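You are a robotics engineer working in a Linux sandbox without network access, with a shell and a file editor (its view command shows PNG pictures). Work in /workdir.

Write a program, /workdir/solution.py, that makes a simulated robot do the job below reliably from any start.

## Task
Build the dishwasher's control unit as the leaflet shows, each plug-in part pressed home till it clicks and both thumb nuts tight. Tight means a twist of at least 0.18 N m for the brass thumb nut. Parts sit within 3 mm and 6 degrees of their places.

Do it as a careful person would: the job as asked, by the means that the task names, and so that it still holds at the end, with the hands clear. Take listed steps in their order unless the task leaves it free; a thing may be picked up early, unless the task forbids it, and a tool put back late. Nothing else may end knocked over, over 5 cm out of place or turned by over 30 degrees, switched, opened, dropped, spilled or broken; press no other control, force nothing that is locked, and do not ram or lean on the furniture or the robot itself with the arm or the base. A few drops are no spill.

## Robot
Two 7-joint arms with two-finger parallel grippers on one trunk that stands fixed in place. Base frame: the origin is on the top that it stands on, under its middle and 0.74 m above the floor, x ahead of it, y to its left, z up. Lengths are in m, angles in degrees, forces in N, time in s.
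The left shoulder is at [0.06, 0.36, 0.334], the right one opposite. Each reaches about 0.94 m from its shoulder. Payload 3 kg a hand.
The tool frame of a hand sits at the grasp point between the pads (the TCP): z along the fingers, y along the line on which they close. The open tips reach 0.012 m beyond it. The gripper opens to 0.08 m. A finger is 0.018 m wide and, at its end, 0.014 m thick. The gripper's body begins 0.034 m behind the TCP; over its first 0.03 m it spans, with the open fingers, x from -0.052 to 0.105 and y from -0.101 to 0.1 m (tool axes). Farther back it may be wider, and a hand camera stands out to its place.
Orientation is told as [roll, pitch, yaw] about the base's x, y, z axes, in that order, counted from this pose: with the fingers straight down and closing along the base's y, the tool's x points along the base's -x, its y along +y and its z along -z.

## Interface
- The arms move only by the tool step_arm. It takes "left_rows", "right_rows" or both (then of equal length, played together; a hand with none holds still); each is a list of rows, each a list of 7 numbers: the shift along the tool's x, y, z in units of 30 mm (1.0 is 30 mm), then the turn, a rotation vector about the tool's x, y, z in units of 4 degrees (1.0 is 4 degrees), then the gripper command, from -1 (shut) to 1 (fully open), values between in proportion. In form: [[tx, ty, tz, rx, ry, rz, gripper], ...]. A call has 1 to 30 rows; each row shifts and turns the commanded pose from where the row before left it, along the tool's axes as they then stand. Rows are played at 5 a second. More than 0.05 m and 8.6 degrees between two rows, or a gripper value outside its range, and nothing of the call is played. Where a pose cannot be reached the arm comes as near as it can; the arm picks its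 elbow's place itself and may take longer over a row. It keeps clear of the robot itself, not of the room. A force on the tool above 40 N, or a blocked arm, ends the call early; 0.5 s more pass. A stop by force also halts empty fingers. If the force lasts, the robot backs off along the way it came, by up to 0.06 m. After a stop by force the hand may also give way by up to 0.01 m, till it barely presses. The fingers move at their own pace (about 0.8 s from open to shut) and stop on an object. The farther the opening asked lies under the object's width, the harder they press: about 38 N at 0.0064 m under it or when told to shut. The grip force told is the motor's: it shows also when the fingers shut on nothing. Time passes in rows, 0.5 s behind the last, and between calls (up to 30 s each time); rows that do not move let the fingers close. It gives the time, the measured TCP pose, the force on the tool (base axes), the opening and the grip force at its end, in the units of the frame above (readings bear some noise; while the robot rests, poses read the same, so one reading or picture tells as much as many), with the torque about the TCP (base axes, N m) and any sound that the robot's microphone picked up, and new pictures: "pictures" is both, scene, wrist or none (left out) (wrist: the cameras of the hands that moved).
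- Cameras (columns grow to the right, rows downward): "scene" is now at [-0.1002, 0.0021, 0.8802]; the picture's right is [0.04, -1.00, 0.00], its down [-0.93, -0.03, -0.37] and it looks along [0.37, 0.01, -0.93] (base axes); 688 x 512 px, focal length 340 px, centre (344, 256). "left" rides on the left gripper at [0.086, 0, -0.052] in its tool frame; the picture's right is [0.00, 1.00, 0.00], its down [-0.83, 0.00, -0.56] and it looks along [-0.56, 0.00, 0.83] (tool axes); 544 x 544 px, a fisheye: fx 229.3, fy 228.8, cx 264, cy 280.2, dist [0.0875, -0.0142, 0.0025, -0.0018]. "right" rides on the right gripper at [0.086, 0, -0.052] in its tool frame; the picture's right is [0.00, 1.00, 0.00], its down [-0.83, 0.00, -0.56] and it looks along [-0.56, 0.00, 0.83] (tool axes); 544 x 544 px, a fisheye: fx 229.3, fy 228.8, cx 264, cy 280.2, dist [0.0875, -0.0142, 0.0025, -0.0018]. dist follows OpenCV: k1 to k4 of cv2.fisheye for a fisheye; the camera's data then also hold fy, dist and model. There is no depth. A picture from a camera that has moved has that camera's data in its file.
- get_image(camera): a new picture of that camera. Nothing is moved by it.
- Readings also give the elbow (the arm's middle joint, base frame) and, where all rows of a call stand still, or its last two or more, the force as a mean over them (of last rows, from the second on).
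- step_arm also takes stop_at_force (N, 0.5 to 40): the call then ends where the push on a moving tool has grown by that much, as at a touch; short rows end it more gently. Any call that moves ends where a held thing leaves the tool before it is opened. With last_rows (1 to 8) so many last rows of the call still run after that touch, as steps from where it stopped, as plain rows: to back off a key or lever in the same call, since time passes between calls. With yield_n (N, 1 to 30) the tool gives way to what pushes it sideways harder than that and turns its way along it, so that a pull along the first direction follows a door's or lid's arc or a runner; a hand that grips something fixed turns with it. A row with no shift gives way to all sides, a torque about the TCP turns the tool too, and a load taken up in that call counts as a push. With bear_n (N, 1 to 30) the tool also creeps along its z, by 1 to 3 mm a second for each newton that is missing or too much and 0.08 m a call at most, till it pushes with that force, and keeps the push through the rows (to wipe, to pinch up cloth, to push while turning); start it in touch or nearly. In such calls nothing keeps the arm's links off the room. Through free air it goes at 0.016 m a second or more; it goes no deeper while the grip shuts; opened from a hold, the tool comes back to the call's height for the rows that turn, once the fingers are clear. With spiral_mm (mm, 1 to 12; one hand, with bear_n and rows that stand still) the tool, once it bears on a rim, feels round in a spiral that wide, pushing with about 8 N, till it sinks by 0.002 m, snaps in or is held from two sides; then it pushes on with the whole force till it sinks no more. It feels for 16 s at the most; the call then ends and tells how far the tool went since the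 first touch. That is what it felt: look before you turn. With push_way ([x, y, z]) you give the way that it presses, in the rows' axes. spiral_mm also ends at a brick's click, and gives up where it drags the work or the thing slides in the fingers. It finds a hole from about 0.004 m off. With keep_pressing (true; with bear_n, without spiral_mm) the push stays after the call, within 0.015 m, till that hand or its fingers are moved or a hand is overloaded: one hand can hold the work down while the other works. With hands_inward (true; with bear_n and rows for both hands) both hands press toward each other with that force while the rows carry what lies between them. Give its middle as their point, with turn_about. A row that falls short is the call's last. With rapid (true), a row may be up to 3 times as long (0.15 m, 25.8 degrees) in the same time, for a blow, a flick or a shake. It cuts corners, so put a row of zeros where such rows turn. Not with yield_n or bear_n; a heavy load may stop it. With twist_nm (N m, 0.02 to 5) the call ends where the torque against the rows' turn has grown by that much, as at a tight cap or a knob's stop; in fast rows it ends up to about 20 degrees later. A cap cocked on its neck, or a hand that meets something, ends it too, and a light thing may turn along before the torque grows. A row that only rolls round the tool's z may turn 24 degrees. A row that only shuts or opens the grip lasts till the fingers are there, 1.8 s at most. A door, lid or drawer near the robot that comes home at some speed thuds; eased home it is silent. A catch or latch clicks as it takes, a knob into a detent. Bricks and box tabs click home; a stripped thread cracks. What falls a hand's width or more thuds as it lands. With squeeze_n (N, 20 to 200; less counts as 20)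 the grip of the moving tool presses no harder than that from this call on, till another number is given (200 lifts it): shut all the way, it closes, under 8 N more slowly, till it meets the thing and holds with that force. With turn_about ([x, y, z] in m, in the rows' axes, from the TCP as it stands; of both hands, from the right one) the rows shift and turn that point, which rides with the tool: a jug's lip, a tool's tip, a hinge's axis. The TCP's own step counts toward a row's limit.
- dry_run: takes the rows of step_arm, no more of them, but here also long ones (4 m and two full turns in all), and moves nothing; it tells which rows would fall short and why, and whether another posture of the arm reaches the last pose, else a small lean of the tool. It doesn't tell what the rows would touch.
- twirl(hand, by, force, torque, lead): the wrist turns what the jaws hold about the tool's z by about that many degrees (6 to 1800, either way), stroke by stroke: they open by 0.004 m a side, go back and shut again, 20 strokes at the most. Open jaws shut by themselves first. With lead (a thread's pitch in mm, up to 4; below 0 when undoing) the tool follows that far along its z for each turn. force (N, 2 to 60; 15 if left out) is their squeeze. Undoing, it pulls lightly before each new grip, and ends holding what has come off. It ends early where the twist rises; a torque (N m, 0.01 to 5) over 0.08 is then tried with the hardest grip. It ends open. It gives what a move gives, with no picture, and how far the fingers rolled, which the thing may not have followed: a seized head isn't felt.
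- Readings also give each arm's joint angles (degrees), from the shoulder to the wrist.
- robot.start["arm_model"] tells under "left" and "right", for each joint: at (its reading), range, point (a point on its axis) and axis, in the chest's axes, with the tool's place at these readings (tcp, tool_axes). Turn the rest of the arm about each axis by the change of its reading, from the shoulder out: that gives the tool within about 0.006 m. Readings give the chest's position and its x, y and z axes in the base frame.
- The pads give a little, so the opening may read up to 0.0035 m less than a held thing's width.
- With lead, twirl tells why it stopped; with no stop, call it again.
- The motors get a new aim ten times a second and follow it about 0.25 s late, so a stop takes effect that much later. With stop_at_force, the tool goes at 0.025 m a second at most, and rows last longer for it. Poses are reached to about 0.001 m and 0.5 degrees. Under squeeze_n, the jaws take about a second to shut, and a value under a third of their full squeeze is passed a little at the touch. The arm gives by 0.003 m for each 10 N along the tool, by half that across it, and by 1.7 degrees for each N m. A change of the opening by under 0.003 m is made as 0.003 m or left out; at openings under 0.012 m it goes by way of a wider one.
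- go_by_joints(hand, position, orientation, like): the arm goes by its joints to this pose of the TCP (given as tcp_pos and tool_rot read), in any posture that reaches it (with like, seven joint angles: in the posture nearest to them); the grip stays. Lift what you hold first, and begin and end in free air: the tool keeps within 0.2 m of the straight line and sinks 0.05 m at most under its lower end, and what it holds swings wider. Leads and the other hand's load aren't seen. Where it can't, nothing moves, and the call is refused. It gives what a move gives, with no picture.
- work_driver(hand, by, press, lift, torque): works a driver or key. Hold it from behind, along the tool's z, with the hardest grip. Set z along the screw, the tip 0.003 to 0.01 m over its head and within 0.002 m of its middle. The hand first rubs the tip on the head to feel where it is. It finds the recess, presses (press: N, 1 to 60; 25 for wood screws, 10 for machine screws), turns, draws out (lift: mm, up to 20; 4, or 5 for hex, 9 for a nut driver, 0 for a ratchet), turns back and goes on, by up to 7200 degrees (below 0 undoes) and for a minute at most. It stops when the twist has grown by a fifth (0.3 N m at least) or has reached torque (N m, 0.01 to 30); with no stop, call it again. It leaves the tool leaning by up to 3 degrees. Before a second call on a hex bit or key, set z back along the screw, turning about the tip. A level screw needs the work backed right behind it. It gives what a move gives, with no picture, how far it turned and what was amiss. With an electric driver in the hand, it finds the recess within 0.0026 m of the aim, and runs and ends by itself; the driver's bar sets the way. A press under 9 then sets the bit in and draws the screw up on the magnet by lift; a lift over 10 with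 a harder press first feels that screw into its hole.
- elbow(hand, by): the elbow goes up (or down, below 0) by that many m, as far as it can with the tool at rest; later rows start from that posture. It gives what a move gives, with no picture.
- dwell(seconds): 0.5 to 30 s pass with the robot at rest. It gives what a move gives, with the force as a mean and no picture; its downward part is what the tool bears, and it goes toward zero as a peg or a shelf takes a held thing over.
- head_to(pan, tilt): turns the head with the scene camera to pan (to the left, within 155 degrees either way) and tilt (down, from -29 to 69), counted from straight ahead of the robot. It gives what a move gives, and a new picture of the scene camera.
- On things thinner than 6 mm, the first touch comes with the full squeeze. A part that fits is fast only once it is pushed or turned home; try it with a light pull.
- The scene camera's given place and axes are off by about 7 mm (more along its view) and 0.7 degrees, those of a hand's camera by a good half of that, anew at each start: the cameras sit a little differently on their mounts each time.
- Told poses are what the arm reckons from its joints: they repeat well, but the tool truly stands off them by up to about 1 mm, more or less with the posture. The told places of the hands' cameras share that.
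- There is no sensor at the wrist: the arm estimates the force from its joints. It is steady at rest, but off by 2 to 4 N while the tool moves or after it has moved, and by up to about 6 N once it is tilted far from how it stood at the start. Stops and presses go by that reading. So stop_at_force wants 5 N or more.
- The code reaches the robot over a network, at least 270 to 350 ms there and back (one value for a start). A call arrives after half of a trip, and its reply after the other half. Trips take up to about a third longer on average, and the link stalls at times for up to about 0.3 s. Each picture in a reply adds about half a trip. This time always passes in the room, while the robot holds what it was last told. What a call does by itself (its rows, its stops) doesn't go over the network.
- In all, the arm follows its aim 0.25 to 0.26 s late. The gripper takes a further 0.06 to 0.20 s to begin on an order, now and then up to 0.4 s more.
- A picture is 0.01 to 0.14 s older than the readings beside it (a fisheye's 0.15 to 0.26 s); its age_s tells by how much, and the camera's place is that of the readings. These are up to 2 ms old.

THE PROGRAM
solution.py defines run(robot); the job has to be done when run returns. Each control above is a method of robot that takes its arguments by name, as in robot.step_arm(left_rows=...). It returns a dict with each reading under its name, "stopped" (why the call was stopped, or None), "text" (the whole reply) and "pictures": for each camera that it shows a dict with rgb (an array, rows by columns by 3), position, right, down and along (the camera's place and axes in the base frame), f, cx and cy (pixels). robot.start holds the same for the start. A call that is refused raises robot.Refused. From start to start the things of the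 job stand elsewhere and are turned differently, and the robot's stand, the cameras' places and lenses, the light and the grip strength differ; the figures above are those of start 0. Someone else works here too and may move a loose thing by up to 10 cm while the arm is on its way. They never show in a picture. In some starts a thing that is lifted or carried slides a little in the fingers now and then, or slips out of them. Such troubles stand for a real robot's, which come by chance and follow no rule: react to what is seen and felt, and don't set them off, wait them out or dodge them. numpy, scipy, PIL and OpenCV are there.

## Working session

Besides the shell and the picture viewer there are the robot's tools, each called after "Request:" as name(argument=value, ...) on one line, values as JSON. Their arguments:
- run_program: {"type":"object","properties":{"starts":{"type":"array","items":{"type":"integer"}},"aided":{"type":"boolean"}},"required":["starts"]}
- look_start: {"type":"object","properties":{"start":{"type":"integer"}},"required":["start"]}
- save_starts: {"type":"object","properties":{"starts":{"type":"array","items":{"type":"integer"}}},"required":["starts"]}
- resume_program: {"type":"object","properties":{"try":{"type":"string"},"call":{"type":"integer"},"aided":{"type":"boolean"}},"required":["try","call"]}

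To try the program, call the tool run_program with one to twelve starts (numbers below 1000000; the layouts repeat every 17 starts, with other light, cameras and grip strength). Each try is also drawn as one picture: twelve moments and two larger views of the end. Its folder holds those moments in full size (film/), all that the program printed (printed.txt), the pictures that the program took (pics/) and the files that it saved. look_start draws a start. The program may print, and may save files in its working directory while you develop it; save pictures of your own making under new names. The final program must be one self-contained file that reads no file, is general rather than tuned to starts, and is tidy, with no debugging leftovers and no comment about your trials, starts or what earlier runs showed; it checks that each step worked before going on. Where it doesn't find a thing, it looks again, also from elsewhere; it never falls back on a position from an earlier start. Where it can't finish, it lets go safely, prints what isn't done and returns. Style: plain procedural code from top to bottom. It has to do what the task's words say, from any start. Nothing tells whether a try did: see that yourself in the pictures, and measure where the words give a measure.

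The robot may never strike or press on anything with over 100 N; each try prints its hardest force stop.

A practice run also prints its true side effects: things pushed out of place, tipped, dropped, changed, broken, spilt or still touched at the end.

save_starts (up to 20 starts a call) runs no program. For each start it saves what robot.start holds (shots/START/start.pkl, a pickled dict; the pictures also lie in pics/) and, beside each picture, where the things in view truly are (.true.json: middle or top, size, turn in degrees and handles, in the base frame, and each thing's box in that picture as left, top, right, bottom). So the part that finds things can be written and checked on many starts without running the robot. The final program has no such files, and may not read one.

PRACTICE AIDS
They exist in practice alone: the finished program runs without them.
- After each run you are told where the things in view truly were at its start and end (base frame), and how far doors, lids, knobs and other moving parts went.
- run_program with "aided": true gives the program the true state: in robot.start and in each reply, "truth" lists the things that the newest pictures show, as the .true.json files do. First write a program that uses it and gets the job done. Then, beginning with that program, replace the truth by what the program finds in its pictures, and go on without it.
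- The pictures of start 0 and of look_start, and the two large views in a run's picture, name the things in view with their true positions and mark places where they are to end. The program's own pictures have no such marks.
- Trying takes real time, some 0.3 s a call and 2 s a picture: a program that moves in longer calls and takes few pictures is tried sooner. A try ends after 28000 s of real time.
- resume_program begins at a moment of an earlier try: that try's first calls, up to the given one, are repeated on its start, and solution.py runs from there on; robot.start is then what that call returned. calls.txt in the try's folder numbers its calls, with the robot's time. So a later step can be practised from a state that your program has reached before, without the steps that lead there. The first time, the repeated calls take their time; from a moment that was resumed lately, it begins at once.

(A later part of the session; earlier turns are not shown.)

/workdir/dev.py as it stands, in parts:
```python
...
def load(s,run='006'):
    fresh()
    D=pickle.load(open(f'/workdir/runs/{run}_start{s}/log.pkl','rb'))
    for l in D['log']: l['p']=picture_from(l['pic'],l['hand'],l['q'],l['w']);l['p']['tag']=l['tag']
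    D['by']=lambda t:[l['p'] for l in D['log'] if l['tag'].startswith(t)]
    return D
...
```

Request:
run_program(starts=[30,31,32,75,42,46,34,38,69,70,74,43], aided=false)

```text
start 30: the program did not end by itself; ended at 109 s after 59 calls; force stops 0; side effects: none; picture: runs/022_start30/film.png
truly, at the start (base frame, m): control board chassis middle [0.283, -0.045, 0.042], turned -91.0 degrees; spacer post middle [0.288, 0.18, 0.026], turned -110.0 degrees; spacer post middle [0.25, 0.345, 0.026], turned 6.0 degrees; splash guard middle [0.465, -0.02, 0.012], turned -89.0 degrees; small relay middle [0.358, 0.194, 0.01], turned 129.0 degrees; small relay middle [0.249, 0.254, 0.01], turned 166.0 degrees; heater relay middle [0.342, 0.264, 0.016], turned 120.0 degrees; red fuse plug middle [0.384, -0.242, 0.007], turned 126.0 degrees; yellow fuse plug middle [0.121, -0.161, 0.007], turned -40.0 degrees; white jumper middle [0.235, -0.258, 0.008], turned 24.0 degrees; blue jumper middle [0.316, -0.234, 0.008], turned -3.0 degrees; program module middle [0.178, 0.137, 0.008], turned -71.0 degrees; capacitor can middle [0.439, -0.335, 0.014], turned 80.0 degrees; brass thumb nut middle [0.257, -0.4, 0.007], turned 67.0 degrees; brass thumb nut middle [0.224, -0.465, 0.007], turned -33.0 degrees; control unit leaflet middle [0.615, -0.01, 0.133], turned -90.0 degrees
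truly, at the end (base frame, m): control board chassis middle [0.283, -0.045, 0.042], turned -91.0 degrees; spacer post middle [0.288, 0.18, 0.026], turned -110.0 degrees; spacer post middle [0.25, 0.345, 0.026], turned 6.0 degrees; splash guard middle [0.465, -0.02, 0.012], turned -89.0 degrees; small relay middle [0.358, 0.194, 0.01], turned 129.0 degrees; small relay middle [0.249, 0.254, 0.01], turned 166.0 degrees; small relay middle [0.046, 0.074, 0.01], turned 27.0 degrees; heater relay middle [0.342, 0.264, 0.016], turned 120.0 degrees; red fuse plug middle [0.384, -0.242, 0.007], turned 126.0 degrees; yellow fuse plug middle [0.121, -0.161, 0.007], turned -40.0 degrees; white jumper middle [0.235, -0.258, 0.008], turned 24.0 degrees; blue jumper middle [0.316, -0.234, 0.008], turned -3.0 degrees; program module middle [0.178, 0.137, 0.008], turned -71.0 degrees; capacitor can middle [0.439, -0.335, 0.014], turned 80.0 degrees; round buzzer middle [0.082, -0.254, 0.01], turned 91.0 degrees; brass thumb nut middle [0.257, -0.4, 0.007], turned 67.0 degrees

start 31: the program ran to its end; ended at 1994 s after 783 calls; force stops 0; side effects: none; picture: runs/022_start31/film.png
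truly, at the start (base frame, m): control board chassis middle [0.305, -0.07, 0.042], turned -90.0 degrees; spacer post middle [0.191, 0.1, 0.026], turned -74.0 degrees; spacer post middle [0.339, 0.218, 0.026], turned 107.0 degrees; splash guard middle [0.456, -0.099, 0.012], turned -88.0 degrees; small relay middle [0.131, 0.205, 0.01], turned 87.0 degrees; small relay middle [0.123, 0.078, 0.01], turned -28.0 degrees; small relay middle [0.507, 0.253, 0.01], turned 103.0 degrees; red fuse plug middle [0.321, -0.272, 0.007], turned 10.0 degrees; yellow fuse plug middle [0.108, -0.129, 0.007], turned -94.0 degrees; white jumper middle [0.134, -0.006, 0.008], turned 120.0 degrees; blue jumper middle [0.175, -0.075, 0.008], turned -41.0 degrees; program module middle [0.247, 0.369, 0.008], turned -12.0 degrees; capacitor can middle [0.301, -0.362, 0.014], turned 100.0 degrees; round buzzer middle [0.373, -0.383, 0.01], turned 158.0 degrees; brass thumb nut middle [0.441, -0.282, 0.007], turned -91.0 degrees; brass thumb nut middle [0.172, -0.269, 0.007], turned 92.0 degrees
truly, at the end (base frame, m): control board chassis middle [0.304, -0.07, 0.042], turned -90.0 degrees; spacer post middle [0.304, 0.056, 0.038], turned -93.0 degrees; spacer post middle [0.304, -0.196, 0.038], turned -149.0 degrees; splash guard middle [0.305, -0.07, 0.076], turned -90.0 degrees; small relay middle [0.304, -0.042, 0.026], turned -91.0 degrees; small relay middle [0.304, 0.006, 0.026], turned -90.0 degrees; small relay middle [0.304, -0.09, 0.026], turned 90.0 degrees; heater relay middle [0.303, -0.148, 0.028], turned -90.0 degrees; red fuse plug middle [0.254, 0.01, 0.025], turned -90.0 degrees; yellow fuse plug middle [0.254, -0.034, 0.025], turned 90.0 degrees; white jumper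 middle [0.254, -0.096, 0.028], turned -90.0 degrees; blue jumper middle [0.254, -0.144, 0.028], turned -90.0 degrees; program module middle [0.353, -0.158, 0.028], turned -89.0 degrees; capacitor can middle [0.356, -0.052, 0.034], turned 0.0 degrees; round buzzer middle [0.356, -0.106, 0.022], turned -112.0 degrees; brass thumb nut middle [0.305, 0.056, 0.074], turned -79.0 degrees
Fitted the buzzer at 183 s.
Fitted the capacitor at 296 s.
Fitted the program module at 447 s.
Fitted the small relay at 590 s.
Fitted the small relay at 706 s.
Fitted the small relay at 810 s.
Fitted the heater relay at 852 s.
Fitted the yellow fuse at 968 s.
Fitted the red fuse at 1097 s.
Fitted the blue jumper at 1219 s.
Fitted the white jumper at 1355 s.
Fitted the spacer at 1394 s.
Fitted the spacer at 1434 s.
Fitted the guard at 1462 s.
Fitted the thumb nut at 1736 s.
Fitted the thumb nut at 1988 s.
All parts are fitted.

start 32: the program ran to its end; ended at 3864 s after 1571 calls; force stops 0; side effects: none; picture: runs/022_start32/film.png
truly, at the start (base frame, m): control board chassis middle [0.321, -0.001, 0.042], turned -89.0 degrees; spacer post middle [0.153, 0.199, 0.026], turned 119.0 degrees; spacer post middle [0.399, 0.403, 0.026], turned 140.0 degrees; splash guard middle [0.465, -0.02, 0.012], turned -89.0 degrees; small relay middle [0.306, 0.302, 0.01], turned -169.0 degrees; small relay middle [0.395, 0.188, 0.01], turned 70.0 degrees; small relay middle [0.273, 0.361, 0.01], turned 111.0 degrees; heater relay middle [0.176, 0.068, 0.016], turned 122.0 degrees; red fuse plug middle [0.35, -0.305, 0.007], turned -116.0 degrees; yellow fuse plug middle [0.16, -0.138, 0.007], turned 144.0 degrees; white jumper middle [0.204, -0.187, 0.008],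 turned -13.0 degrees; blue jumper middle [0.402, -0.239, 0.008], turned 71.0 degrees; program module middle [0.474, 0.287, 0.008], turned 179.0 degrees; capacitor can middle [0.128, -0.042, 0.014], turned -157.0 degrees; round buzzer middle [0.246, -0.332, 0.01], turned -157.0 degrees; brass thumb nut middle [0.315, -0.187, 0.007], turned -72.0 degrees
truly, at the end (base frame, m): control board chassis middle [0.312, 0.003, 0.042], turned -90.0 degrees; spacer post middle [0.313, 0.129, 0.038], turned 91.0 degrees; spacer post middle [0.311, -0.123, 0.038], turned 82.0 degrees; splash guard middle [0.312, 0.004, 0.076], turned -91.0 degrees; small relay middle [0.312, 0.031, 0.026], turned 90.0 degrees; small relay middle [0.312, 0.079, 0.026], turned -90.0 degrees; small relay middle [0.312, -0.017, 0.026], turned -90.0 degrees; heater relay middle [0.311, -0.075, 0.028], turned -90.0 degrees; red fuse plug middle [0.262, 0.083, 0.025], turned 88.0 degrees; yellow fuse plug middle [0.262, 0.039, 0.026], turned 90.0 degrees; white jumper middle [0.262, -0.023, 0.028], turned -90.0 degrees; blue jumper middle [0.261, -0.071, 0.028], turned 90.0 degrees; program module middle [0.361, -0.085, 0.029], turned 90.0 degrees; capacitor can middle [0.364, 0.021, 0.034], turned 90.0 degrees; round buzzer middle [0.364, -0.033, 0.022], turned -109.0 degrees; brass thumb nut middle [0.312, 0.129, 0.075], turned 142.0 degrees
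itted the buzzer at 210 s.
Fitted the capacitor at 303 s.
The program module slipped out of the fingers; looking for it.
Fitted the program module at 485 s.
Fitted the small relay at 611 s.
The small relay slipped out of the fingers; looking for it.
Fitted the small relay at 698 s.
The small relay slipped out of the fingers; looking for it.
The small relay slipped out of the fingers; looking for it.
The small relay slipped out of the fingers; looking for it.
Fitted the small relay at 987 s.
Fitted the heater relay at 1028 s.
Fitted the yellow fuse at 1123 s.
Fitted the red fuse at 1214 s.
Fitted the blue jumper at 1298 s.
The white jumper slipped out of the fingers; looking for it.
The white jumper slipped out of the fingers; looking for it.
Fitted the white jumper at 1816 s.
Fitted the spacer at 1899 s.
Fitted the spacer at 1954 s.
Fitted the guard at 2002 s.
The thumb nut slipped out of the fingers; looking for it.
The thumb nut didn't get to its place; putting it aside for another try.
The thumb nut didn't get to its place; putting it aside for another try.
The thumb nut didn't get to its place; putting it aside for another try.
The thumb nut didn't get to its place; putting it aside for another try.
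The thumb nut didn't get to its place; putting it aside for another try.
The thumb nut didn't get to its place; putting it aside for another try.
The thumb nut didn't get to its place; putting it aside for another try.
The thumb nut didn't get to its place; putting it aside for another try.
The thumb nut didn't get to its place; putting it aside for another try.
The thumb nut didn't get to its place; putting it aside for another try.
The thumb nut didn't get to its place; putting it aside for another try.
The thumb nut didn't get to its place; putting it aside for another try.
The thumb nut didn't get to its place; putting it aside for another try.
The thumb nut slipped out of the fingers; looking for it.
The thumb nut didn't get to its place; putting it aside for another try.
The thumb nut didn't get to its place; putting it aside for another try.
The thumb nut didn't get to its place; putting it aside for another try.
The thumb nut slipped out of the fingers; looking for it.
The thumb nut didn't get to its place; putting it aside for another try.
The thumb nut slipped out of the fingers; looking for it.
Fitted the thumb nut at 3605 s.
Fitted the thumb nut at 3857 s.
Not sure: a thumb nut was turned down, but wasn't felt to be tight.
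All parts are fitted.

start 75: the program ran to its end; ended at 2181 s after 843 calls; force stops 2, the hardest at 47 N; side effects: none; picture: runs/022_start75/film.png
truly, at the start (base frame, m): control board chassis middle [0.18, 0.012, 0.042], turned -78.0 degrees; spacer post middle [0.389, 0.274, 0.026], turned 64.0 degrees; spacer post middle [0.34, 0.322, 0.026], turned 117.0 degrees; splash guard middle [0.448, -0.027, 0.012], turned -92.0 degrees; small relay middle [0.226, 0.229, 0.01], turned -109.0 degrees; small relay middle [0.356, 0.183, 0.01], turned -107.0 degrees; small relay middle [0.446, 0.377, 0.01], turned 81.0 degrees; heater relay middle [0.426, 0.189, 0.016], turned 20.0 degrees; red fuse plug middle [0.337, -0.114, 0.007], turned 33.0 degrees; yellow fuse plug middle [0.339, -0.307, 0.007], turned 172.0 degrees; white jumper middle [0.143, -0.277, 0.008], turned 161.0 degrees; blue jumper middle [0.497, -0.293, 0.008], turned -114.0 degrees; program module middle [0.275, 0.322, 0.008], turned 103.0 degrees; capacitor can middle [0.351, -0.183, 0.014], turned 2.0 degrees; round buzzer middle [0.233, -0.177, 0.01], turned 50.0 degrees; brass thumb nut middle [0.453, -0.402, 0.007], turned -65.0 degrees
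truly, at the end (base frame, m): control board chassis middle [0.181, 0.011, 0.042], turned -78.0 degrees; spacer post middle [0.208, -0.112, 0.038], turned -124.0 degrees; splash guard middle [0.181, 0.01, 0.076], turned -78.0 degrees; small relay middle [0.165, 0.085, 0.026], turned 103.0 degrees; small relay middle [0.175, 0.038, 0.026], turned -77.0 degrees; small relay middle [0.185, -0.009, 0.026], turned 102.0 degrees; heater relay middle [0.198, -0.065, 0.028], turned -78.0 degrees; red fuse plug middle [0.115, 0.078, 0.025], turned -78.0 degrees; yellow fuse plug middle [0.125, 0.035, 0.025], turned -78.0 degrees; white jumper middle [0.138, -0.025, 0.028], turned -78.0 degrees; blue jumper middle [0.148, -0.072, 0.028], turned -78.0 degrees; program module middle [0.249, -0.064, 0.028], turned -77.0 degrees; capacitor can middle [0.228, 0.039, 0.034], turned -42.0 degrees; round buzzer middle [0.24, -0.013, 0.022], turned 33.0 degrees; brass thumb nut middle [0.154, 0.134, 0.074], turned 65.0 degrees; brass thumb nut middle [0.208, -0.112, 0.074], turned 86.0 degrees
Fitted the buzzer at 199 s.
Fitted the capacitor at 280 s.
Fitted the program module at 416 s.
The spacer isn't where it was; looking for it.
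Fitted the small relay at 563 s.
Fitted the small relay at 704 s.
Fitted the small relay at 776 s.
Fitted the heater relay at 820 s.
Fitted the yellow fuse at 915 s.
Fitted the red fuse at 1028 s.
Fitted the blue jumper at 1131 s.
Fitted the white jumper at 1293 s.
Fitted the spacer at 1335 s.
Fitted the spacer at 1408 s.
Fitted the guard at 1449 s.
The thumb nut slipped out of the fingers; looking for it.
The thumb nut didn't get to its place; putting it aside for another try.
The thumb nut slipped out of the fingers; looking for it.
Fitted the thumb nut at 1884 s.
Fitted the thumb nut at 2174 s.
All parts are fitted.

start 42: the program ran to its end; ended at 1986 s after 748 calls; force stops 0; side effects: none; picture: runs/022_start42/film.png
truly, at the start (base frame, m): control board chassis middle [0.308, -0.044, 0.042], turned -88.0 degrees; spacer post middle [0.125, 0.097, 0.026], turned -134.0 degrees; spacer post middle [0.473, 0.219, 0.026], turned 120.0 degrees; splash guard middle [0.465, -0.02, 0.012], turned -89.0 degrees; small relay middle [0.42, 0.325, 0.01], turned 79.0 degrees; small relay middle [0.264, 0.363, 0.01], turned 48.0 degrees; small relay middle [0.242, 0.251, 0.01], turned 168.0 degrees; heater relay middle [0.222, 0.138, 0.016], turned 68.0 degrees; red fuse plug middle [0.19, -0.247, 0.007], turned 90.0 degrees; yellow fuse plug middle [0.435, -0.341, 0.007], turned -20.0 degrees; white jumper middle [0.374, -0.29, 0.008], turned 25.0 degrees; blue jumper middle [0.172, -0.119, 0.008], turned 157.0 degrees; program module middle [0.325, 0.214, 0.008], turned -53.0 degrees; capacitor can middle [0.081, -0.218, 0.014], turned 78.0 degrees; round buzzer middle [0.166, -0.33, 0.01], turned 161.0 degrees; brass thumb nut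 middle [0.316, -0.275, 0.007], turned 57.0 degrees
truly, at the end (base frame, m): control board chassis middle [0.307, -0.041, 0.042], turned -89.0 degrees; spacer post middle [0.303, 0.085, 0.038], turned 158.0 degrees; spacer post middle [0.309, -0.167, 0.038], turned 92.0 degrees; splash guard middle [0.307, -0.041, 0.076], turned -89.0 degrees; small relay middle [0.306, -0.013, 0.026], turned 91.0 degrees; small relay middle [0.307, -0.061, 0.026], turned -88.0 degrees; small relay middle [0.305, 0.035, 0.026], turned 92.0 degrees; heater relay middle [0.308, -0.119, 0.028], turned 91.0 degrees; red fuse plug middle [0.255, 0.038, 0.025], turned 92.0 degrees; yellow fuse plug middle [0.256, -0.006, 0.025], turned 91.0 degrees; white jumper middle [0.257, -0.068, 0.028], turned -88.0 degrees; blue jumper middle [0.258, -0.116, 0.028], turned 91.0 degrees; program module middle [0.358, -0.128, 0.028], turned -88.0 degrees; capacitor can middle [0.359, -0.023, 0.035], turned 12.0 degrees; round buzzer middle [0.359, -0.076, 0.022], turned 131.0 degrees; brass thumb nut middle [0.309, -0.167, 0.074], turned 30.0 degrees
Fitted the buzzer at 214 s.
Fitted the capacitor at 344 s.
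Fitted the program module at 462 s.
Fitted the small relay at 555 s.
Fitted the small relay at 626 s.
Fitted the small relay at 844 s.
Fitted the heater relay at 880 s.
The yellow fuse isn't where it was; looking for it.
The yellow fuse slipped out of the fingers; looking for it.
Fitted the yellow fuse at 1018 s.
Fitted the red fuse at 1142 s.
Fitted the blue jumper at 1271 s.
Fitted the white jumper at 1352 s.
Fitted the spacer at 1389 s.
Fitted the spacer at 1427 s.
Fitted the guard at 1456 s.
Fitted the thumb nut at 1698 s.
Fitted the thumb nut at 1980 s.
All parts are fitted.

start 46: the program ran to its end; ended at 1592 s after 815 calls; force stops 0; side effects: none; picture: runs/022_start46/film.png
truly, at the start (base frame, m): control board chassis middle [0.297, -0.014, 0.042], turned -91.0 degrees; spacer post middle [0.353, 0.232, 0.026], turned 11.0 degrees; spacer post middle [0.437, 0.234, 0.026], turned 148.0 degrees; splash guard middle [0.458, -0.024, 0.012], turned -92.0 degrees; small relay middle [0.243, 0.421, 0.01], turned -69.0 degrees; small relay middle [0.406, 0.437, 0.01], turned -123.0 degrees; small relay middle [0.441, 0.169, 0.01], turned -79.0 degrees; heater relay middle [0.481, 0.295, 0.016], turned -139.0 degrees; red fuse plug middle [0.236, -0.251, 0.007], turned -27.0 degrees; yellow fuse plug middle [0.494, -0.309, 0.007], turned 122.0 degrees; white jumper middle [0.398, -0.25, 0.008], turned -48.0 degrees; blue jumper middle [0.362, -0.325, 0.008], turned 16.0 degrees; program module middle [0.299, 0.221, 0.008], turned -85.0 degrees; brass thumb nut middle [0.339, -0.239, 0.007], turned -109.0 degrees; brass thumb nut middle [0.247, -0.31, 0.007], turned 162.0 degrees; control unit leaflet middle [0.614, -0.02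, 0.133], turned -90.0 degrees
truly, at the end (base frame, m): control board chassis middle [0.297, -0.014, 0.042], turned -91.0 degrees; spacer post middle [0.353, 0.232, 0.026], turned 11.0 degrees; spacer post middle [0.437, 0.234, 0.026], turned 148.0 degrees; splash guard middle [0.458, -0.024, 0.012], turned -92.0 degrees; small relay middle [0.243, 0.421, 0.01], turned -69.0 degrees; small relay middle [0.406, 0.437, 0.01], turned -123.0 degrees; small relay middle [0.441, 0.169, 0.01], turned -79.0 degrees; heater relay middle [0.481, 0.295, 0.016], turned -139.0 degrees; red fuse plug middle [0.236, -0.251, 0.007], turned -27.0 degrees; yellow fuse plug middle [0.494, -0.309, 0.007], turned 122.0 degrees; white jumper middle [0.398, -0.25, 0.008], turned -48.0 degrees; blue jumper middle [0.362, -0.325, 0.008], turned 16.0 degrees; program module middle [0.24, 0.225, 0.008], turned -150.0 degrees; capacitor can middle [0.35, 0.003, 0.035], turned -3.0 degrees; round buzzer middle [0.348, -0.051, 0.022], turned 148.0 degrees; brass thumb nut middle [0.339, -0.239, 0.007], turned -109.0 degrees
Fitted the buzzer at 166 s.
Fitted the capacitor at 274 s.
Stopped: the program module can't be found or fitted.
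Not done: program module, small relay, small relay, small relay, heater relay, yellow fuse, red fuse, blue jumper, white jumper, spacer, spacer, guard, thumb nut, thumb nut

start 34: the program ran to its end; ended at 2382 s after 910 calls; force stops 0; side effects: none; picture: runs/022_start34/film.png
truly, at the start (base frame, m): control board chassis middle [0.304, 0.107, 0.042], turned -93.0 degrees; spacer post middle [0.233, 0.462, 0.026], turned -50.0 degrees; spacer post middle [0.415, 0.467, 0.026], turned 55.0 degrees; splash guard middle [0.459, 0.088, 0.012], turned -90.0 degrees; small relay middle [0.346, 0.47, 0.01], turned -43.0 degrees; small relay middle [0.435, 0.299, 0.01], turned -18.0 degrees; small relay middle [0.381, 0.317, 0.01], turned -95.0 degrees; heater relay middle [0.137, 0.166, 0.016], turned -84.0 degrees; red fuse plug middle [0.162, 0.078, 0.007], turned 114.0 degrees; yellow fuse plug middle [0.05, -0.093, 0.007], turned -110.0 degrees; white jumper middle [0.449, -0.115, 0.008], turned 35.0 degrees; blue jumper middle [0.14, -0.128, 0.008], turned 18.0 degrees; program module middle [0.248, 0.351, 0.008], turned -178.0 degrees; brass thumb nut middle [0.167, -0.057, 0.007], turned -56.0 degrees; brass thumb nut middle [0.33, -0.177, 0.007], turned 68.0 degrees; control unit leaflet middle [0.614, 0.08, 0.133], turned -90.0 degrees
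truly, at the end (base frame, m): control board chassis middle [0.301, 0.107, 0.042], turned -94.0 degrees; spacer post middle [0.309, 0.233, 0.038], turned -77.0 degrees; spacer post middle [0.292, -0.018, 0.038], turned -38.0 degrees; splash guard middle [0.301, 0.108, 0.076], turned -94.0 degrees; small relay middle [0.3, 0.087, 0.027], turned -94.0 degrees; small relay middle [0.303, 0.135, 0.026], turned 88.0 degrees; small relay middle [0.306, 0.183, 0.027], turned 86.0 degrees; heater relay middle [0.296, 0.029, 0.028], turned -94.0 degrees; red fuse plug middle [0.256, 0.19, 0.025], turned 87.0 degrees; yellow fuse plug middle [0.253, 0.146, 0.025], turned -94.0 degrees; white jumper middle [0.249, 0.085, 0.028], turned 86.0 degrees; blue jumper middle [0.246, 0.037, 0.028], turned 86.0 degrees; program module middle [0.345, 0.016, 0.028], turned -94.0 degrees; capacitor can middle [0.354, 0.122, 0.035], turned -82.0 degrees; round buzzer middle [0.35, 0.068, 0.022], turned 65.0 degrees; brass thumb nut middle [0.309, 0.233, 0.074], turned -34.0 degrees
Fitted the buzzer at 177 s.
The capacitor slipped out of the fingers; looking for it.
The capacitor slipped out of the fingers; looking for it.
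Fitted the capacitor at 525 s.
The program module didn't get to its place; putting it aside for another try.
The program module slipped out of the fingers; looking for it.
Fitted the program module at 682 s.
Fitted the small relay at 759 s.
Fitted the small relay at 846 s.
The small relay slipped out of the fingers; looking for it.
Fitted the small relay at 952 s.
Fitted the heater relay at 1002 s.
Fitted the yellow fuse at 1144 s.
The red fuse slipped out of the fingers; looking for it.
The red fuse slipped out of the fingers; looking for it.
Fitted the red fuse at 1393 s.
Fitted the blue jumper at 1490 s.
The white jumper slipped out of the fingers; looking for it.
The white jumper slipped out of the fingers; looking for it.
Fitted the white jumper at 1693 s.
Fitted the spacer at 1768 s.
Fitted the spacer at 1806 s.
Fitted the guard at 1846 s.
Fitted the thumb nut at 2103 s.
Fitted the thumb nut at 2375 s.
All parts are fitted.

start 38: the program ran to its end; ended at 1859 s after 687 calls; force stops 0; side effects: none; picture: runs/022_start38/film.png
truly, at the start (base frame, m): control board chassis middle [0.305, 0.08, 0.042], turned -90.0 degrees; spacer post middle [0.223, 0.498, 0.026], turned -111.0 degrees; spacer post middle [0.162, 0.15, 0.026], turned 37.0 degrees; splash guard middle [0.452, 0.056, 0.012], turned -90.0 degrees; small relay middle [0.303, 0.321, 0.01], turned 7.0 degrees; small relay middle [0.403, 0.392, 0.01], turned 90.0 degrees; small relay middle [0.325, 0.413, 0.01], turned -134.0 degrees; heater relay middle [0.463, 0.262, 0.016], turned 80.0 degrees; red fuse plug middle [0.181, -0.091, 0.007], turned 47.0 degrees; yellow fuse plug middle [0.373, -0.184, 0.007], turned 83.0 degrees; white jumper middle [0.147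, -0.227, 0.008], turned -49.0 degrees; blue jumper middle [0.232, -0.143, 0.008], turned 4.0 degrees; program module middle [0.193, 0.271, 0.008], turned 147.0 degrees; capacitor can middle [0.123, -0.002, 0.014], turned -6.0 degrees; round buzzer middle [0.323, -0.207, 0.01], turned 46.0 degrees; brass thumb nut middle [0.131, 0.088, 0.007], turned 128.0 degrees
truly, at the end (base frame, m): control board chassis middle [0.305, 0.081, 0.042], turned -91.0 degrees; spacer post middle [0.303, -0.045, 0.038], turned -158.0 degrees; spacer post middle [0.306, 0.208, 0.038], turned 7.0 degrees; splash guard middle [0.305, 0.082, 0.076], turned -90.0 degrees; small relay middle [0.306, 0.157, 0.026], turned -90.0 degrees; small relay middle [0.305, 0.109, 0.026], turned 90.0 degrees; small relay middle [0.304, 0.061, 0.026], turned -91.0 degrees; heater relay middle [0.304, 0.003, 0.028], turned 89.0 degrees; red fuse plug middle [0.256, 0.162, 0.025], turned -91.0 degrees; yellow fuse plug middle [0.255, 0.118, 0.025], turned 89.0 degrees; white jumper middle [0.255, 0.056, 0.028], turned 89.0 degrees; blue jumper middle [0.254, 0.008, 0.028], turned -91.0 degrees; program module middle [0.354, -0.007, 0.028], turned -91.0 degrees; capacitor can middle [0.357, 0.099, 0.034], turned -10.0 degrees; round buzzer middle [0.356, 0.045, 0.022], turned 74.0 degrees; brass thumb nut middle [0.307, 0.207, 0.074], turned 47.0 degrees
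Fitted the buzzer at 169 s.
Fitted the capacitor at 297 s.
Fitted the program module at 420 s.
Fitted the small relay at 575 s.
Fitted the small relay at 651 s.
The small relay isn't where it was; looking for it.
Fitted the small relay at 774 s.
Fitted the heater relay at 812 s.
Fitted the yellow fuse at 885 s.
Fitted the red fuse at 981 s.
Fitted the blue jumper at 1058 s.
Fitted the white jumper at 1172 s.
Fitted the spacer at 1213 s.
Fitted the spacer at 1290 s.
Fitted the guard at 1317 s.
Fitted the thumb nut at 1582 s.
Fitted the thumb nut at 1850 s.
All parts are fitted.

start 69: the program ran to its end; ended at 1946 s after 717 calls; force stops 0; side effects: none; picture: runs/022_start69/film.png
truly, at the start (base frame, m): control board chassis middle [0.298, -0.002, 0.042], turned 96.0 degrees; spacer post middle [0.349, 0.237, 0.026], turned 155.0 degrees; spacer post middle [0.423, 0.27, 0.026], turned -23.0 degrees; splash guard middle [0.46, -0.026, 0.012], turned -91.0 degrees; small relay middle [0.467, 0.191, 0.01], turned -78.0 degrees; small relay middle [0.168, -0.024, 0.01], turned 96.0 degrees; red fuse plug middle [0.177, -0.3, 0.007], turned 29.0 degrees; yellow fuse plug middle [0.415, -0.311, 0.007], turned -62.0 degrees; white jumper middle [0.212, -0.221, 0.008], turned 68.0 degrees; blue jumper middle [0.362, -0.291, 0.008], turned 122.0 degrees; program module middle [0.391, 0.19, 0.008], turned 83.0 degrees; capacitor can middle [0.227, -0.485, 0.014], turned -58.0 degrees; round buzzer middle [0.457, -0.373, 0.01], turned -11.0 degrees; brass thumb nut middle [0.402, -0.223, 0.007], turned 164.0 degrees; brass thumb nut middle [0.494, -0.272, 0.007], turned -80.0 degrees; control unit leaflet middle [0.614, -0.02, 0.133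], turned -90.0 degrees
truly, at the end (base frame, m): control board chassis middle [0.295, 0.001, 0.042], turned 94.0 degrees; spacer post middle [0.304, -0.125, 0.038], turned 178.0 degrees; spacer post middle [0.286, 0.126, 0.038], turned 28.0 degrees; splash guard middle [0.295, 0.0, 0.076], turned -86.0 degrees; small relay middle [0.293, 0.021, 0.026], turned 94.0 degrees; small relay middle [0.297, -0.027, 0.026], turned -85.0 degrees; small relay middle [0.301, -0.075, 0.026], turned -86.0 degrees; heater relay middle [0.289, 0.078, 0.028], turned -86.0 degrees; red fuse plug middle [0.35, -0.076, 0.025], turned 95.0 degrees; yellow fuse plug middle [0.347, -0.032, 0.025], turned 94.0 degrees; white jumper middle [0.343, 0.03, 0.028], turned -86.0 degrees; blue jumper middle [0.339, 0.078, 0.028], turned 95.0 degrees; program module middle [0.238, 0.085, 0.028], turned 94.0 degrees; capacitor can middle [0.245, -0.021, 0.034], turned 30.0 degrees; round buzzer middle [0.24, 0.033, 0.022], turned 38.0 degrees; brass thumb nut middle [0.304, -0.125, 0.074], turned 156.0 degrees
Fitted the buzzer at 179 s.
Fitted the capacitor at 302 s.
Fitted the program module at 421 s.
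Fitted the small relay at 551 s.
Fitted the small relay at 730 s.
Fitted the small relay at 811 s.
Fitted the heater relay at 886 s.
Fitted the yellow fuse at 968 s.
Fitted the red fuse at 1096 s.
Fitted the blue jumper at 1189 s.
Fitted the white jumper at 1322 s.
Fitted the spacer at 1364 s.
Fitted the spacer at 1398 s.
Fitted the guard at 1427 s.
Fitted the thumb nut at 1697 s.
Fitted the thumb nut at 1938 s.
All parts are fitted.

start 70: the program did not end by itself; ended at 100 s after 59 calls; force stops 0; side effects: none; picture: runs/022_start70/film.png
truly, at the start (base frame, m): control board chassis middle [0.233, 0.064, 0.042], turned -2.0 degrees; spacer post middle [0.4, 0.219, 0.026], turned 42.0 degrees; spacer post middle [0.453, 0.296, 0.026], turned 5.0 degrees; splash guard middle [0.449, -0.013, 0.012], turned -96.0 degrees; small relay middle [0.228, 0.257, 0.01], turned -88.0 degrees; small relay middle [0.334, 0.496, 0.01], turned 115.0 degrees; small relay middle [0.023, 0.183, 0.01], turned 97.0 degrees; heater relay middle [0.295, 0.312, 0.016], turned 28.0 degrees; red fuse plug middle [0.344, -0.08, 0.007], turned 128.0 degrees; yellow fuse plug middle [0.408, -0.205, 0.007], turned 174.0 degrees; white jumper middle [0.172, -0.234, 0.008], turned -74.0 degrees; blue jumper middle [0.287, -0.084, 0.008], turned 143.0 degrees; program module middle [0.379, 0.308, 0.008], turned -156.0 degrees; capacitor can middle [0.299, -0.234, 0.014], turned 125.0 degrees; round buzzer middle [0.311, -0.292, 0.01], turned -20.0 degrees; brass thumb nut middle [0.501, -0.274, 0.007], turned 166.0 degrees
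truly, at the end (base frame, m): control board chassis middle [0.233, 0.064, 0.042], turned -2.0 degrees; spacer post middle [0.4, 0.219, 0.026], turned 42.0 degrees; spacer post middle [0.453, 0.296, 0.026], turned 5.0 degrees; splash guard middle [0.449, -0.013, 0.012], turned -96.0 degrees; small relay middle [0.228, 0.257, 0.01], turned -88.0 degrees; small relay middle [0.334, 0.496, 0.01], turned 115.0 degrees; small relay middle [0.023, 0.183, 0.01], turned 97.0 degrees; heater relay middle [0.295, 0.312, 0.016], turned 28.0 degrees; red fuse plug middle [0.344, -0.08, 0.007], turned 128.0 degrees; yellow fuse plug middle [0.408, -0.205, 0.007], turned 174.0 degrees; white jumper middle [0.172, -0.234, 0.008], turned -74.0 degrees; blue jumper middle [0.287, -0.084, 0.008], turned 143.0 degrees; program module middle [0.379, 0.308, 0.008], turned -156.0 degrees; capacitor can middle [0.299, -0.234, 0.014], turned 125.0 degrees; round buzzer middle [0.311, -0.292, 0.01], turned -20.0 degrees; brass thumb nut middle [0.501, -0.274, 0.007], turned 166.0 degrees

start 74: the program ran to its end; ended at 1947 s after 739 calls; force stops 1, the hardest at 40 N; side effects: none; picture: runs/022_start74/film.png
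truly, at the start (base frame, m): control board chassis middle [0.241, 0.156, 0.042], turned 2.0 degrees; spacer post middle [0.171, 0.354, 0.026], turned -166.0 degrees; spacer post middle [0.358, 0.398, 0.026], turned 82.0 degrees; splash guard middle [0.465, 0.0, 0.012], turned -91.0 degrees; small relay middle [0.461, 0.188, 0.01], turned 92.0 degrees; small relay middle [0.433, 0.306, 0.01], turned -120.0 degrees; small relay middle [0.37, 0.505, 0.01], turned -29.0 degrees; heater relay middle [0.296, 0.394, 0.016], turned -92.0 degrees; red fuse plug middle [0.32, -0.35, 0.007], turned 179.0 degrees; yellow fuse plug middle [0.223, -0.168, 0.007], turned -14.0 degrees; white jumper middle [0.252, -0.28, 0.008], turned 109.0 degrees; blue jumper middle [0.194, -0.067, 0.008], turned -42.0 degrees; program module middle [0.501, 0.362, 0.008], turned 94.0 degrees; capacitor can middle [0.17, -0.274, 0.014], turned -59.0 degrees; round buzzer middle [0.316, -0.001, 0.01], turned 51.0 degrees; brass thumb nut middle [0.296, -0.123, 0.007], turned 134.0 degrees
truly, at the end (base frame, m): control board chassis middle [0.243, 0.154, 0.042], turned 2.0 degrees; spacer post middle [0.368, 0.158, 0.038], turned -50.0 degrees; splash guard middle [0.244, 0.154, 0.076], turned 2.0 degrees; small relay middle [0.167, 0.151, 0.027], turned -177.0 degrees; small relay middle [0.215, 0.153, 0.026], turned 2.0 degrees; small relay middle [0.263, 0.155, 0.026], turned 2.0 degrees; heater relay middle [0.321, 0.157, 0.028], turned -178.0 degrees; red fuse plug middle [0.165, 0.102, 0.025], turned 2.0 degrees; yellow fuse plug middle [0.209, 0.103, 0.025], turned 2.0 degrees; white jumper middle [0.271, 0.105, 0.028], turned 2.0 degrees; blue jumper middle [0.319, 0.107, 0.028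], turned 3.0 degrees; program module middle [0.329, 0.207, 0.028], turned 2.0 degrees; capacitor can middle [0.224, 0.206, 0.034], turned -13.0 degrees; round buzzer middle [0.277, 0.207, 0.022], turned 83.0 degrees; brass thumb nut middle [0.117, 0.15, 0.074], turned 152.0 degrees; brass thumb nut middle [0.369, 0.158, 0.074], turned -94.0 degrees
Fitted the buzzer at 181 s.
Fitted the capacitor at 306 s.
Fitted the program module at 440 s.
Fitted the small relay at 586 s.
Fitted the small relay at 712 s.
Fitted the small relay at 808 s.
Fitted the heater relay at 895 s.
The yellow fuse didn't get to its place; putting it aside for another try.
Fitted the yellow fuse at 1077 s.
Fitted the red fuse at 1168 s.
Fitted the blue jumper at 1257 s.
Fitted the white jumper at 1329 s.
Fitted the spacer at 1397 s.
Fitted the spacer at 1450 s.
Fitted the guard at 1486 s.
Fitted the thumb nut at 1709 s.
Fitted the thumb nut at 1940 s.
All parts are fitted.

start 43: the program ran to its end; ended at 2617 s after 1107 calls; force stops 0; side effects: none; picture: runs/022_start43/film.png
truly, at the start (base frame, m): control board chassis middle [0.305, 0.08, 0.042], turned -90.0 degrees; spacer post middle [0.254, 0.355, 0.026], turned 131.0 degrees; spacer post middle [0.453, 0.194, 0.026], turned -31.0 degrees; splash guard middle [0.456, 0.007, 0.012], turned -93.0 degrees; small relay middle [0.4, 0.481, 0.01], turned -70.0 degrees; small relay middle [0.317, 0.304, 0.01], turned -13.0 degrees; small relay middle [0.327, 0.381, 0.01], turned -97.0 degrees; heater relay middle [0.292, 0.442, 0.016], turned -53.0 degrees; red fuse plug middle [0.31, -0.362, 0.007], turned -172.0 degrees; yellow fuse plug middle [0.144, -0.131, 0.007], turned 12.0 degrees; white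 jumper middle [0.321, -0.282, 0.008], turned 91.0 degrees; blue jumper middle [0.163, -0.219, 0.008], turned 136.0 degrees; program module middle [0.541, 0.381, 0.008], turned -67.0 degrees; capacitor can middle [0.314, -0.147, 0.014], turned 51.0 degrees; round buzzer middle [0.267, -0.218, 0.01], turned -33.0 degrees; brass thumb nut middle [0.144, 0.05, 0.007], turned -48.0 degrees
truly, at the end (base frame, m): control board chassis middle [0.299, 0.08, 0.042], turned -91.0 degrees; spacer post middle [0.296, -0.047, 0.038], turned 86.0 degrees; spacer post middle [0.301, 0.206, 0.038], turned -26.0 degrees; splash guard middle [0.299, 0.08, 0.076], turned -91.0 degrees; small relay middle [0.298, 0.06, 0.026], turned -91.0 degrees; small relay middle [0.301, 0.156, 0.026], turned 89.0 degrees; small relay middle [0.299, 0.108, 0.026], turned 89.0 degrees; heater relay middle [0.297, 0.002, 0.028], turned 89.0 degrees; red fuse plug middle [0.25, 0.161, 0.025], turned 89.0 degrees; yellow fuse plug middle [0.249, 0.117, 0.025], turned 88.0 degrees; white jumper middle [0.248, 0.055, 0.028], turned 89.0 degrees; blue jumper middle [0.247, 0.007, 0.028], turned -91.0 degrees; program module middle [0.347, -0.009, 0.028], turned -90.0 degrees; capacitor can middle [0.351, 0.097, 0.035], turned 2.0 degrees; round buzzer middle [0.35, 0.043, 0.022], turned 26.0 degrees; brass thumb nut middle [0.301, 0.206, 0.074], turned -109.0 degrees
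Fitted the buzzer at 172 s.
Fitted the capacitor at 253 s.
Fitted the program module at 350 s.
Fitted the small relay at 502 s.
Fitted the small relay at 619 s.
The small relay isn't where it was; looking for it.
Fitted the small relay at 729 s.
Fitted the heater relay at 775 s.
The yellow fuse didn't get to its place; putting it aside for another try.
The yellow fuse didn't get to its place; putting it aside for another try.
The yellow fuse didn't get to its place; putting it aside for another try.
The yellow fuse didn't get to its place; putting it aside for another try.
The yellow fuse didn't get to its place; putting it aside for another try.
The yellow fuse didn't get to its place; putting it aside for another try.
The yellow fuse didn't get to its place; putting it aside for another try.
The yellow fuse didn't get to its place; putting it aside for another try.
Fitted the yellow fuse at 1710 s.
Fitted the red fuse at 1784 s.
Fitted the blue jumper at 1922 s.
Fitted the white jumper at 2005 s.
Fitted the spacer at 2057 s.
Fitted the spacer at 2125 s.
Fitted the guard at 2154 s.
Fitted the thumb nut at 2384 s.
Fitted the thumb nut at 2610 s.
All parts are fitted.
```

```bash
cd /workdir; for s in 30 70; do echo == $s; ls runs/022_start$s; cat runs/022_start$s/printed.txt | tail -20; tail -5 runs/022_start$s/calls.txt | cut -c1-250; done; ls -la --time-style=full-iso runs/022_start*/film.png | awk '{print $7,$9}'
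```

```text
== 30
calls.txt
film
film.png
pics
printed.txt
solution.py
55 102.9 s get_image
56 106.3 s go_by_joints
57 106.7 s get_image
58 108.7 s go_by_joints
59 109.0 s get_image
== 70
calls.txt
film
film.png
pics
printed.txt
solution.py
55 95.0 s get_image
56 97.4 s go_by_joints
57 97.8 s get_image
58 99.4 s go_by_joints
59 99.7 s get_image
00:00:00.000000000 runs/022_start30/film.png
00:00:00.000000000 runs/022_start31/film.png
00:00:00.000000000 runs/022_start32/film.png
00:00:00.000000000 runs/022_start34/film.png
00:00:00.000000000 runs/022_start38/film.png
00:00:00.000000000 runs/022_start42/film.png
00:00:00.000000000 runs/022_start43/film.png
00:00:00.000000000 runs/022_start46/film.png
00:00:00.000000000 runs/022_start69/film.png
00:00:00.000000000 runs/022_start70/film.png
00:00:00.000000000 runs/022_start74/film.png
00:00:00.000000000 runs/022_start75/film.png
```

```bash
cd /workdir; ls runs/022_start30/pics | head -8; ls runs/022_start30/pics | wc -l; cat runs/022_start30/pics/$(ls runs/022_start30/pics | grep json | sed -n 5p); echo; head -12 runs/022_start30/calls.txt; free -m; cat /sys/fs/cgroup/memory.max /sys/fs/cgroup/memory.events /sys/fs/cgroup/memory.peak 2>/dev/null; dmesg 2>/dev/null | tail -5; cat dev.py | head -20; cat fake.py | head -50
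```

```text
000_left.json
000_left.png
000_right.json
000_right.png
000_scene.json
000_scene.png
006_left.json
006_left.png
54
{"position": [0.461, 0.1661, 0.3867], "right": [0.2577, 0.9662, 0.0047], "down": [0.9342, -0.2503, 0.2542], "along": [0.2468, -0.0611, -0.9671], "f": 229.3, "cx": 264.0, "cy": 280.2, "fy": 228.8, "dist": [0.0875, -0.0142, 0.0025, -0.0018], "model": "fisheye", "age_s": 0.211}
1 1.2 s step_arm
2 2.6 s step_arm
3 5.8 s go_by_joints
4 8.2 s go_by_joints
5 8.6 s get_image
6 10.8 s go_by_joints
7 11.2 s get_image
8 13.2 s go_by_joints
9 13.6 s get_image
10 16.4 s go_by_joints
11 16.7 s get_image
12 19.0 s go_by_joints
               total        used        free      shared  buff/cache   available
Mem:            3984         308        3750          13          99        3676
Swap:              0           0           0
"load the sources and a logged run"
import pickle,glob,time,sys
for f in sorted(glob.glob('/workdir/src/*.py')): exec(compile(open(f).read(),f,'exec'))
import vis
def note(*a): pass
np.set_printoptions(precision=3,suppress=True,linewidth=220)
SETS=[0,18,36,58,81,101]
def fresh():
    world.clear();world.update(parts=[],board=None,leaflet=None,load={h:None for h in HANDS},mount={h:np.zeros(6) for h in HANDS},active='left')
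def load(s,run='006'):
    fresh()
    D=pickle.load(open(f'/workdir/runs/{run}_start{s}/log.pkl','rb'))
    for l in D['log']: l['p']=picture_from(l['pic'],l['hand'],l['q'],l['w']);l['p']['tag']=l['tag']
    D['by']=lambda t:[l['p'] for l in D['log'] if l['tag'].startswith(t)]
    return D
def rgb(light): return vis.gain(np.maximum(np.exp(light)-8,0))
"kinematic stand-in for the robot, to catch bugs offline"
import pickle,numpy as np
class Fake:
    class Refused(Exception): pass
    def __init__(s,g,n):
        s.g=g;s.start=pickle.load(open(f'/workdir/shots/{n}/start.pkl','rb'));s.t={k:v for k,v in s.start.items() if k!='pictures'};s.n=0
    def put(s,h,q):
        g=s.g;p,R=g['frames'](h,q)[6];s.t[h+'_joint angles']=list(q);s.t[h+'_tcp_pos']=list(p);s.t[h+'_tool_rot']=list(g['Rotation'].from_matrix(R@g['DOWNWARD']).as_euler('xyz',degrees=True));s.n+=1;s.t['stopped']=None
        return dict(s.t,pictures={})
    def go_by_joints(s,hand,position,orientation,like):
        s.t['time_s']+=1.5+abs(np.array(like)-s.t[hand+'_joint angles']).max()/42;return s.put(hand,np.array(like))
    def step_arm(s,left_rows=None,right_rows=None,**k):
        g=s.g;h='left' if left_rows else 'right';q=np.array(s.t[h+'_joint angles']);p,R=g['frames'](h,q)[6]
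        for r in left_rows or right_rows:
            p=p+R@r[:3]*.03;R=R@g['spin'](np.array(r[3:6])*4);Q=g['postures'](h,p,R);s.t[h+'_grip_width']=(r[6]+1)*.04;s.t['time_s']+=.2
            if len(Q): q=Q[g['norm'](Q-q).argmin()]
        return s.put(h,q)
    def get_image(s,camera): return dict(pictures={camera:None})
```

View /workdir/runs/022_start46/film.png

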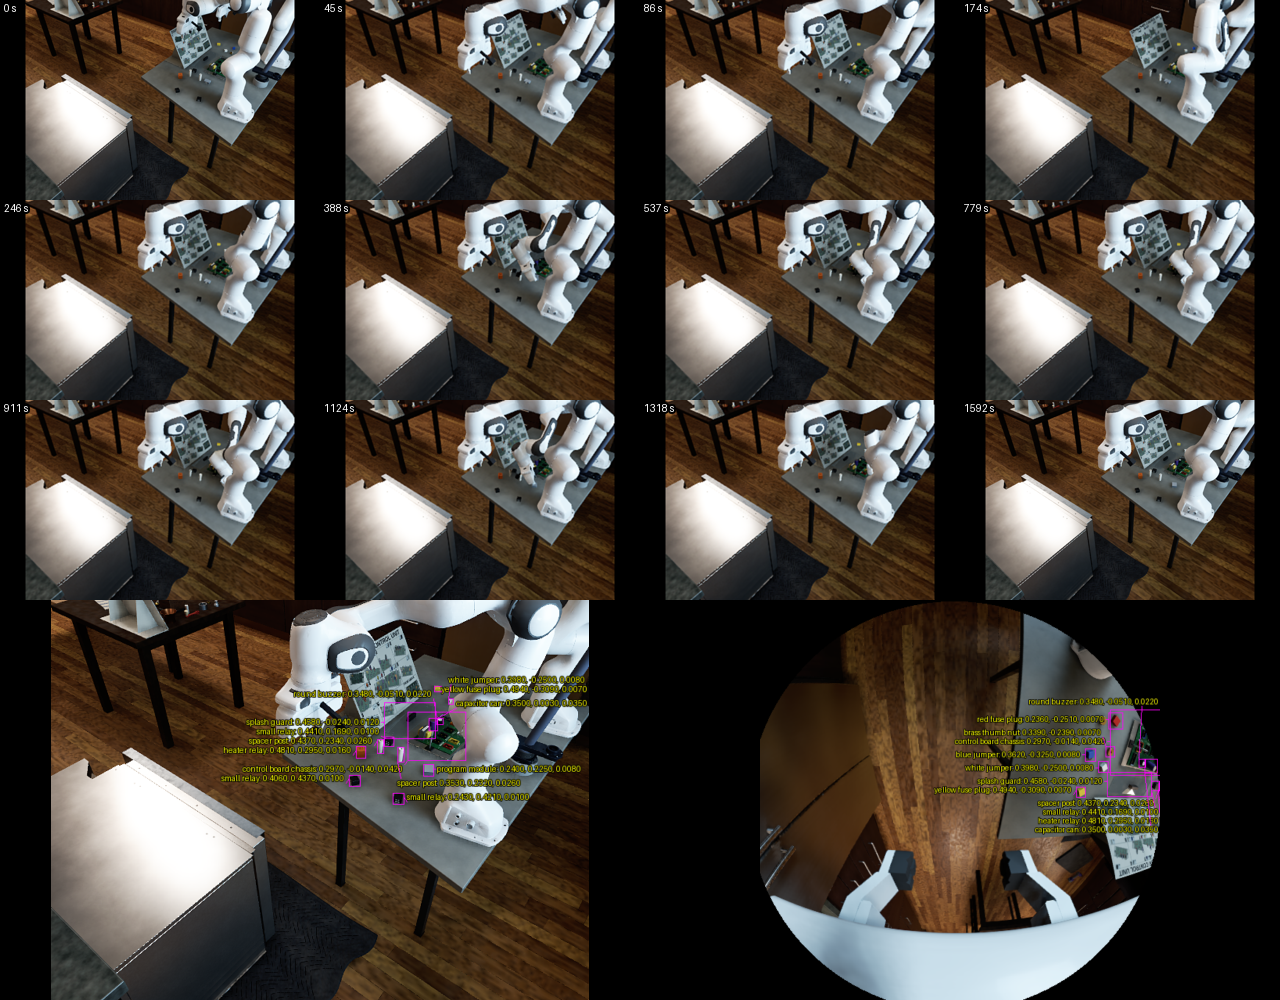

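```bash
cd /workdir; cat > seq.py <<'EOF'
import sys,json,glob
run=sys.argv[1];t0,t1=float(sys.argv[2]),float(sys.argv[3]);out=[]
for l in open(f'/workdir/runs/{run}/calls.txt'):
    w=l.split();n,t,name=int(w[0]),float(w[1]),w[3]
    if t0<=t<=t1:
        if name=='get_image':
            f=glob.glob(f'/workdir/runs/{run}/pics/{n+1:03d}_*.json')
            s=json.load(open(f[0])) if f else None
            out.append('\n%d %.0fs PIC %s %s |'%(n+1,t,f[0].split('_')[-1][0] if f else '?',[round(x,3) for x in s['position']] if s else ''))
        else: out.append({'go_by_joints':'J','step_arm':'s'}.get(name,name)+(' '.join(w[4:])[:40]))
print(' '.join(out))
EOF
python3 seq.py 022_start46 270 800; cat vis.py | grep -n "^def "
```

```text
s s s 
134 274s PIC ?  | J J 
137 282s PIC ?  | J J s 
141 294s PIC ?  | s s s s J J s s s s s 
153 317s PIC ?  | J J s 
157 326s PIC ?  | s s s s J J s s s s s 
169 352s PIC ?  | J J 
172 355s PIC ?  | J J s 
176 370s PIC ?  | s s s s J J J J s s s s s 
190 398s PIC ?  | J s 
193 403s PIC ?  | s s s s J J J J J s s s s s 
208 433s PIC ?  | J J 
211 436s PIC ?  | J J s 
215 450s PIC ?  | s s s s J J J J s s s s s 
229 479s PIC r [0.335, 0.279, 0.075] | J s 
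232 484s PIC ?  | s s s s J J J J J s s s s s 
247 514s PIC ?  | J J 
250 518s PIC ?  | J J s 
254 532s PIC ?  | s s s s J J J J s s s s s 
268 560s PIC ?  | J s 
271 565s PIC ?  | s s s s J J J J J s s s s s 
286 596s PIC ?  | J J 
289 599s PIC ?  | J J s 
293 613s PIC ?  | s s s s J J J J s s s s s 
307 641s PIC ?  | J s 
310 646s PIC ?  | s s s s J J J J J s s s s s 
325 677s PIC ?  | J J 
328 682s PIC ?  | J J s 
332 695s PIC ?  | s s s s J J J J s s s s s 
346 724s PIC ?  | J s 
349 728s PIC ?  | s s s s J J J J s s s s s 
363 757s PIC ?  | J J 
366 760s PIC ?  | J J s 
370 774s PIC ?  | s s s s J J J J s s s
3:def proj(p,X):
9:def plane(p,o,u,v,W,H,s):
14:def gain(im,q=99.5,g=0.8):
16:def save(im,n='v/a.png'): Image.fromarray(im).save(n)
17:def pin(p,c,size=0.07,N=300,up=(0,0,1)):
23:def grid(ims,n):
27:def label(im,t):
29:def ticks(im,s,step=5,big=10,x0=0,y0=0):
```

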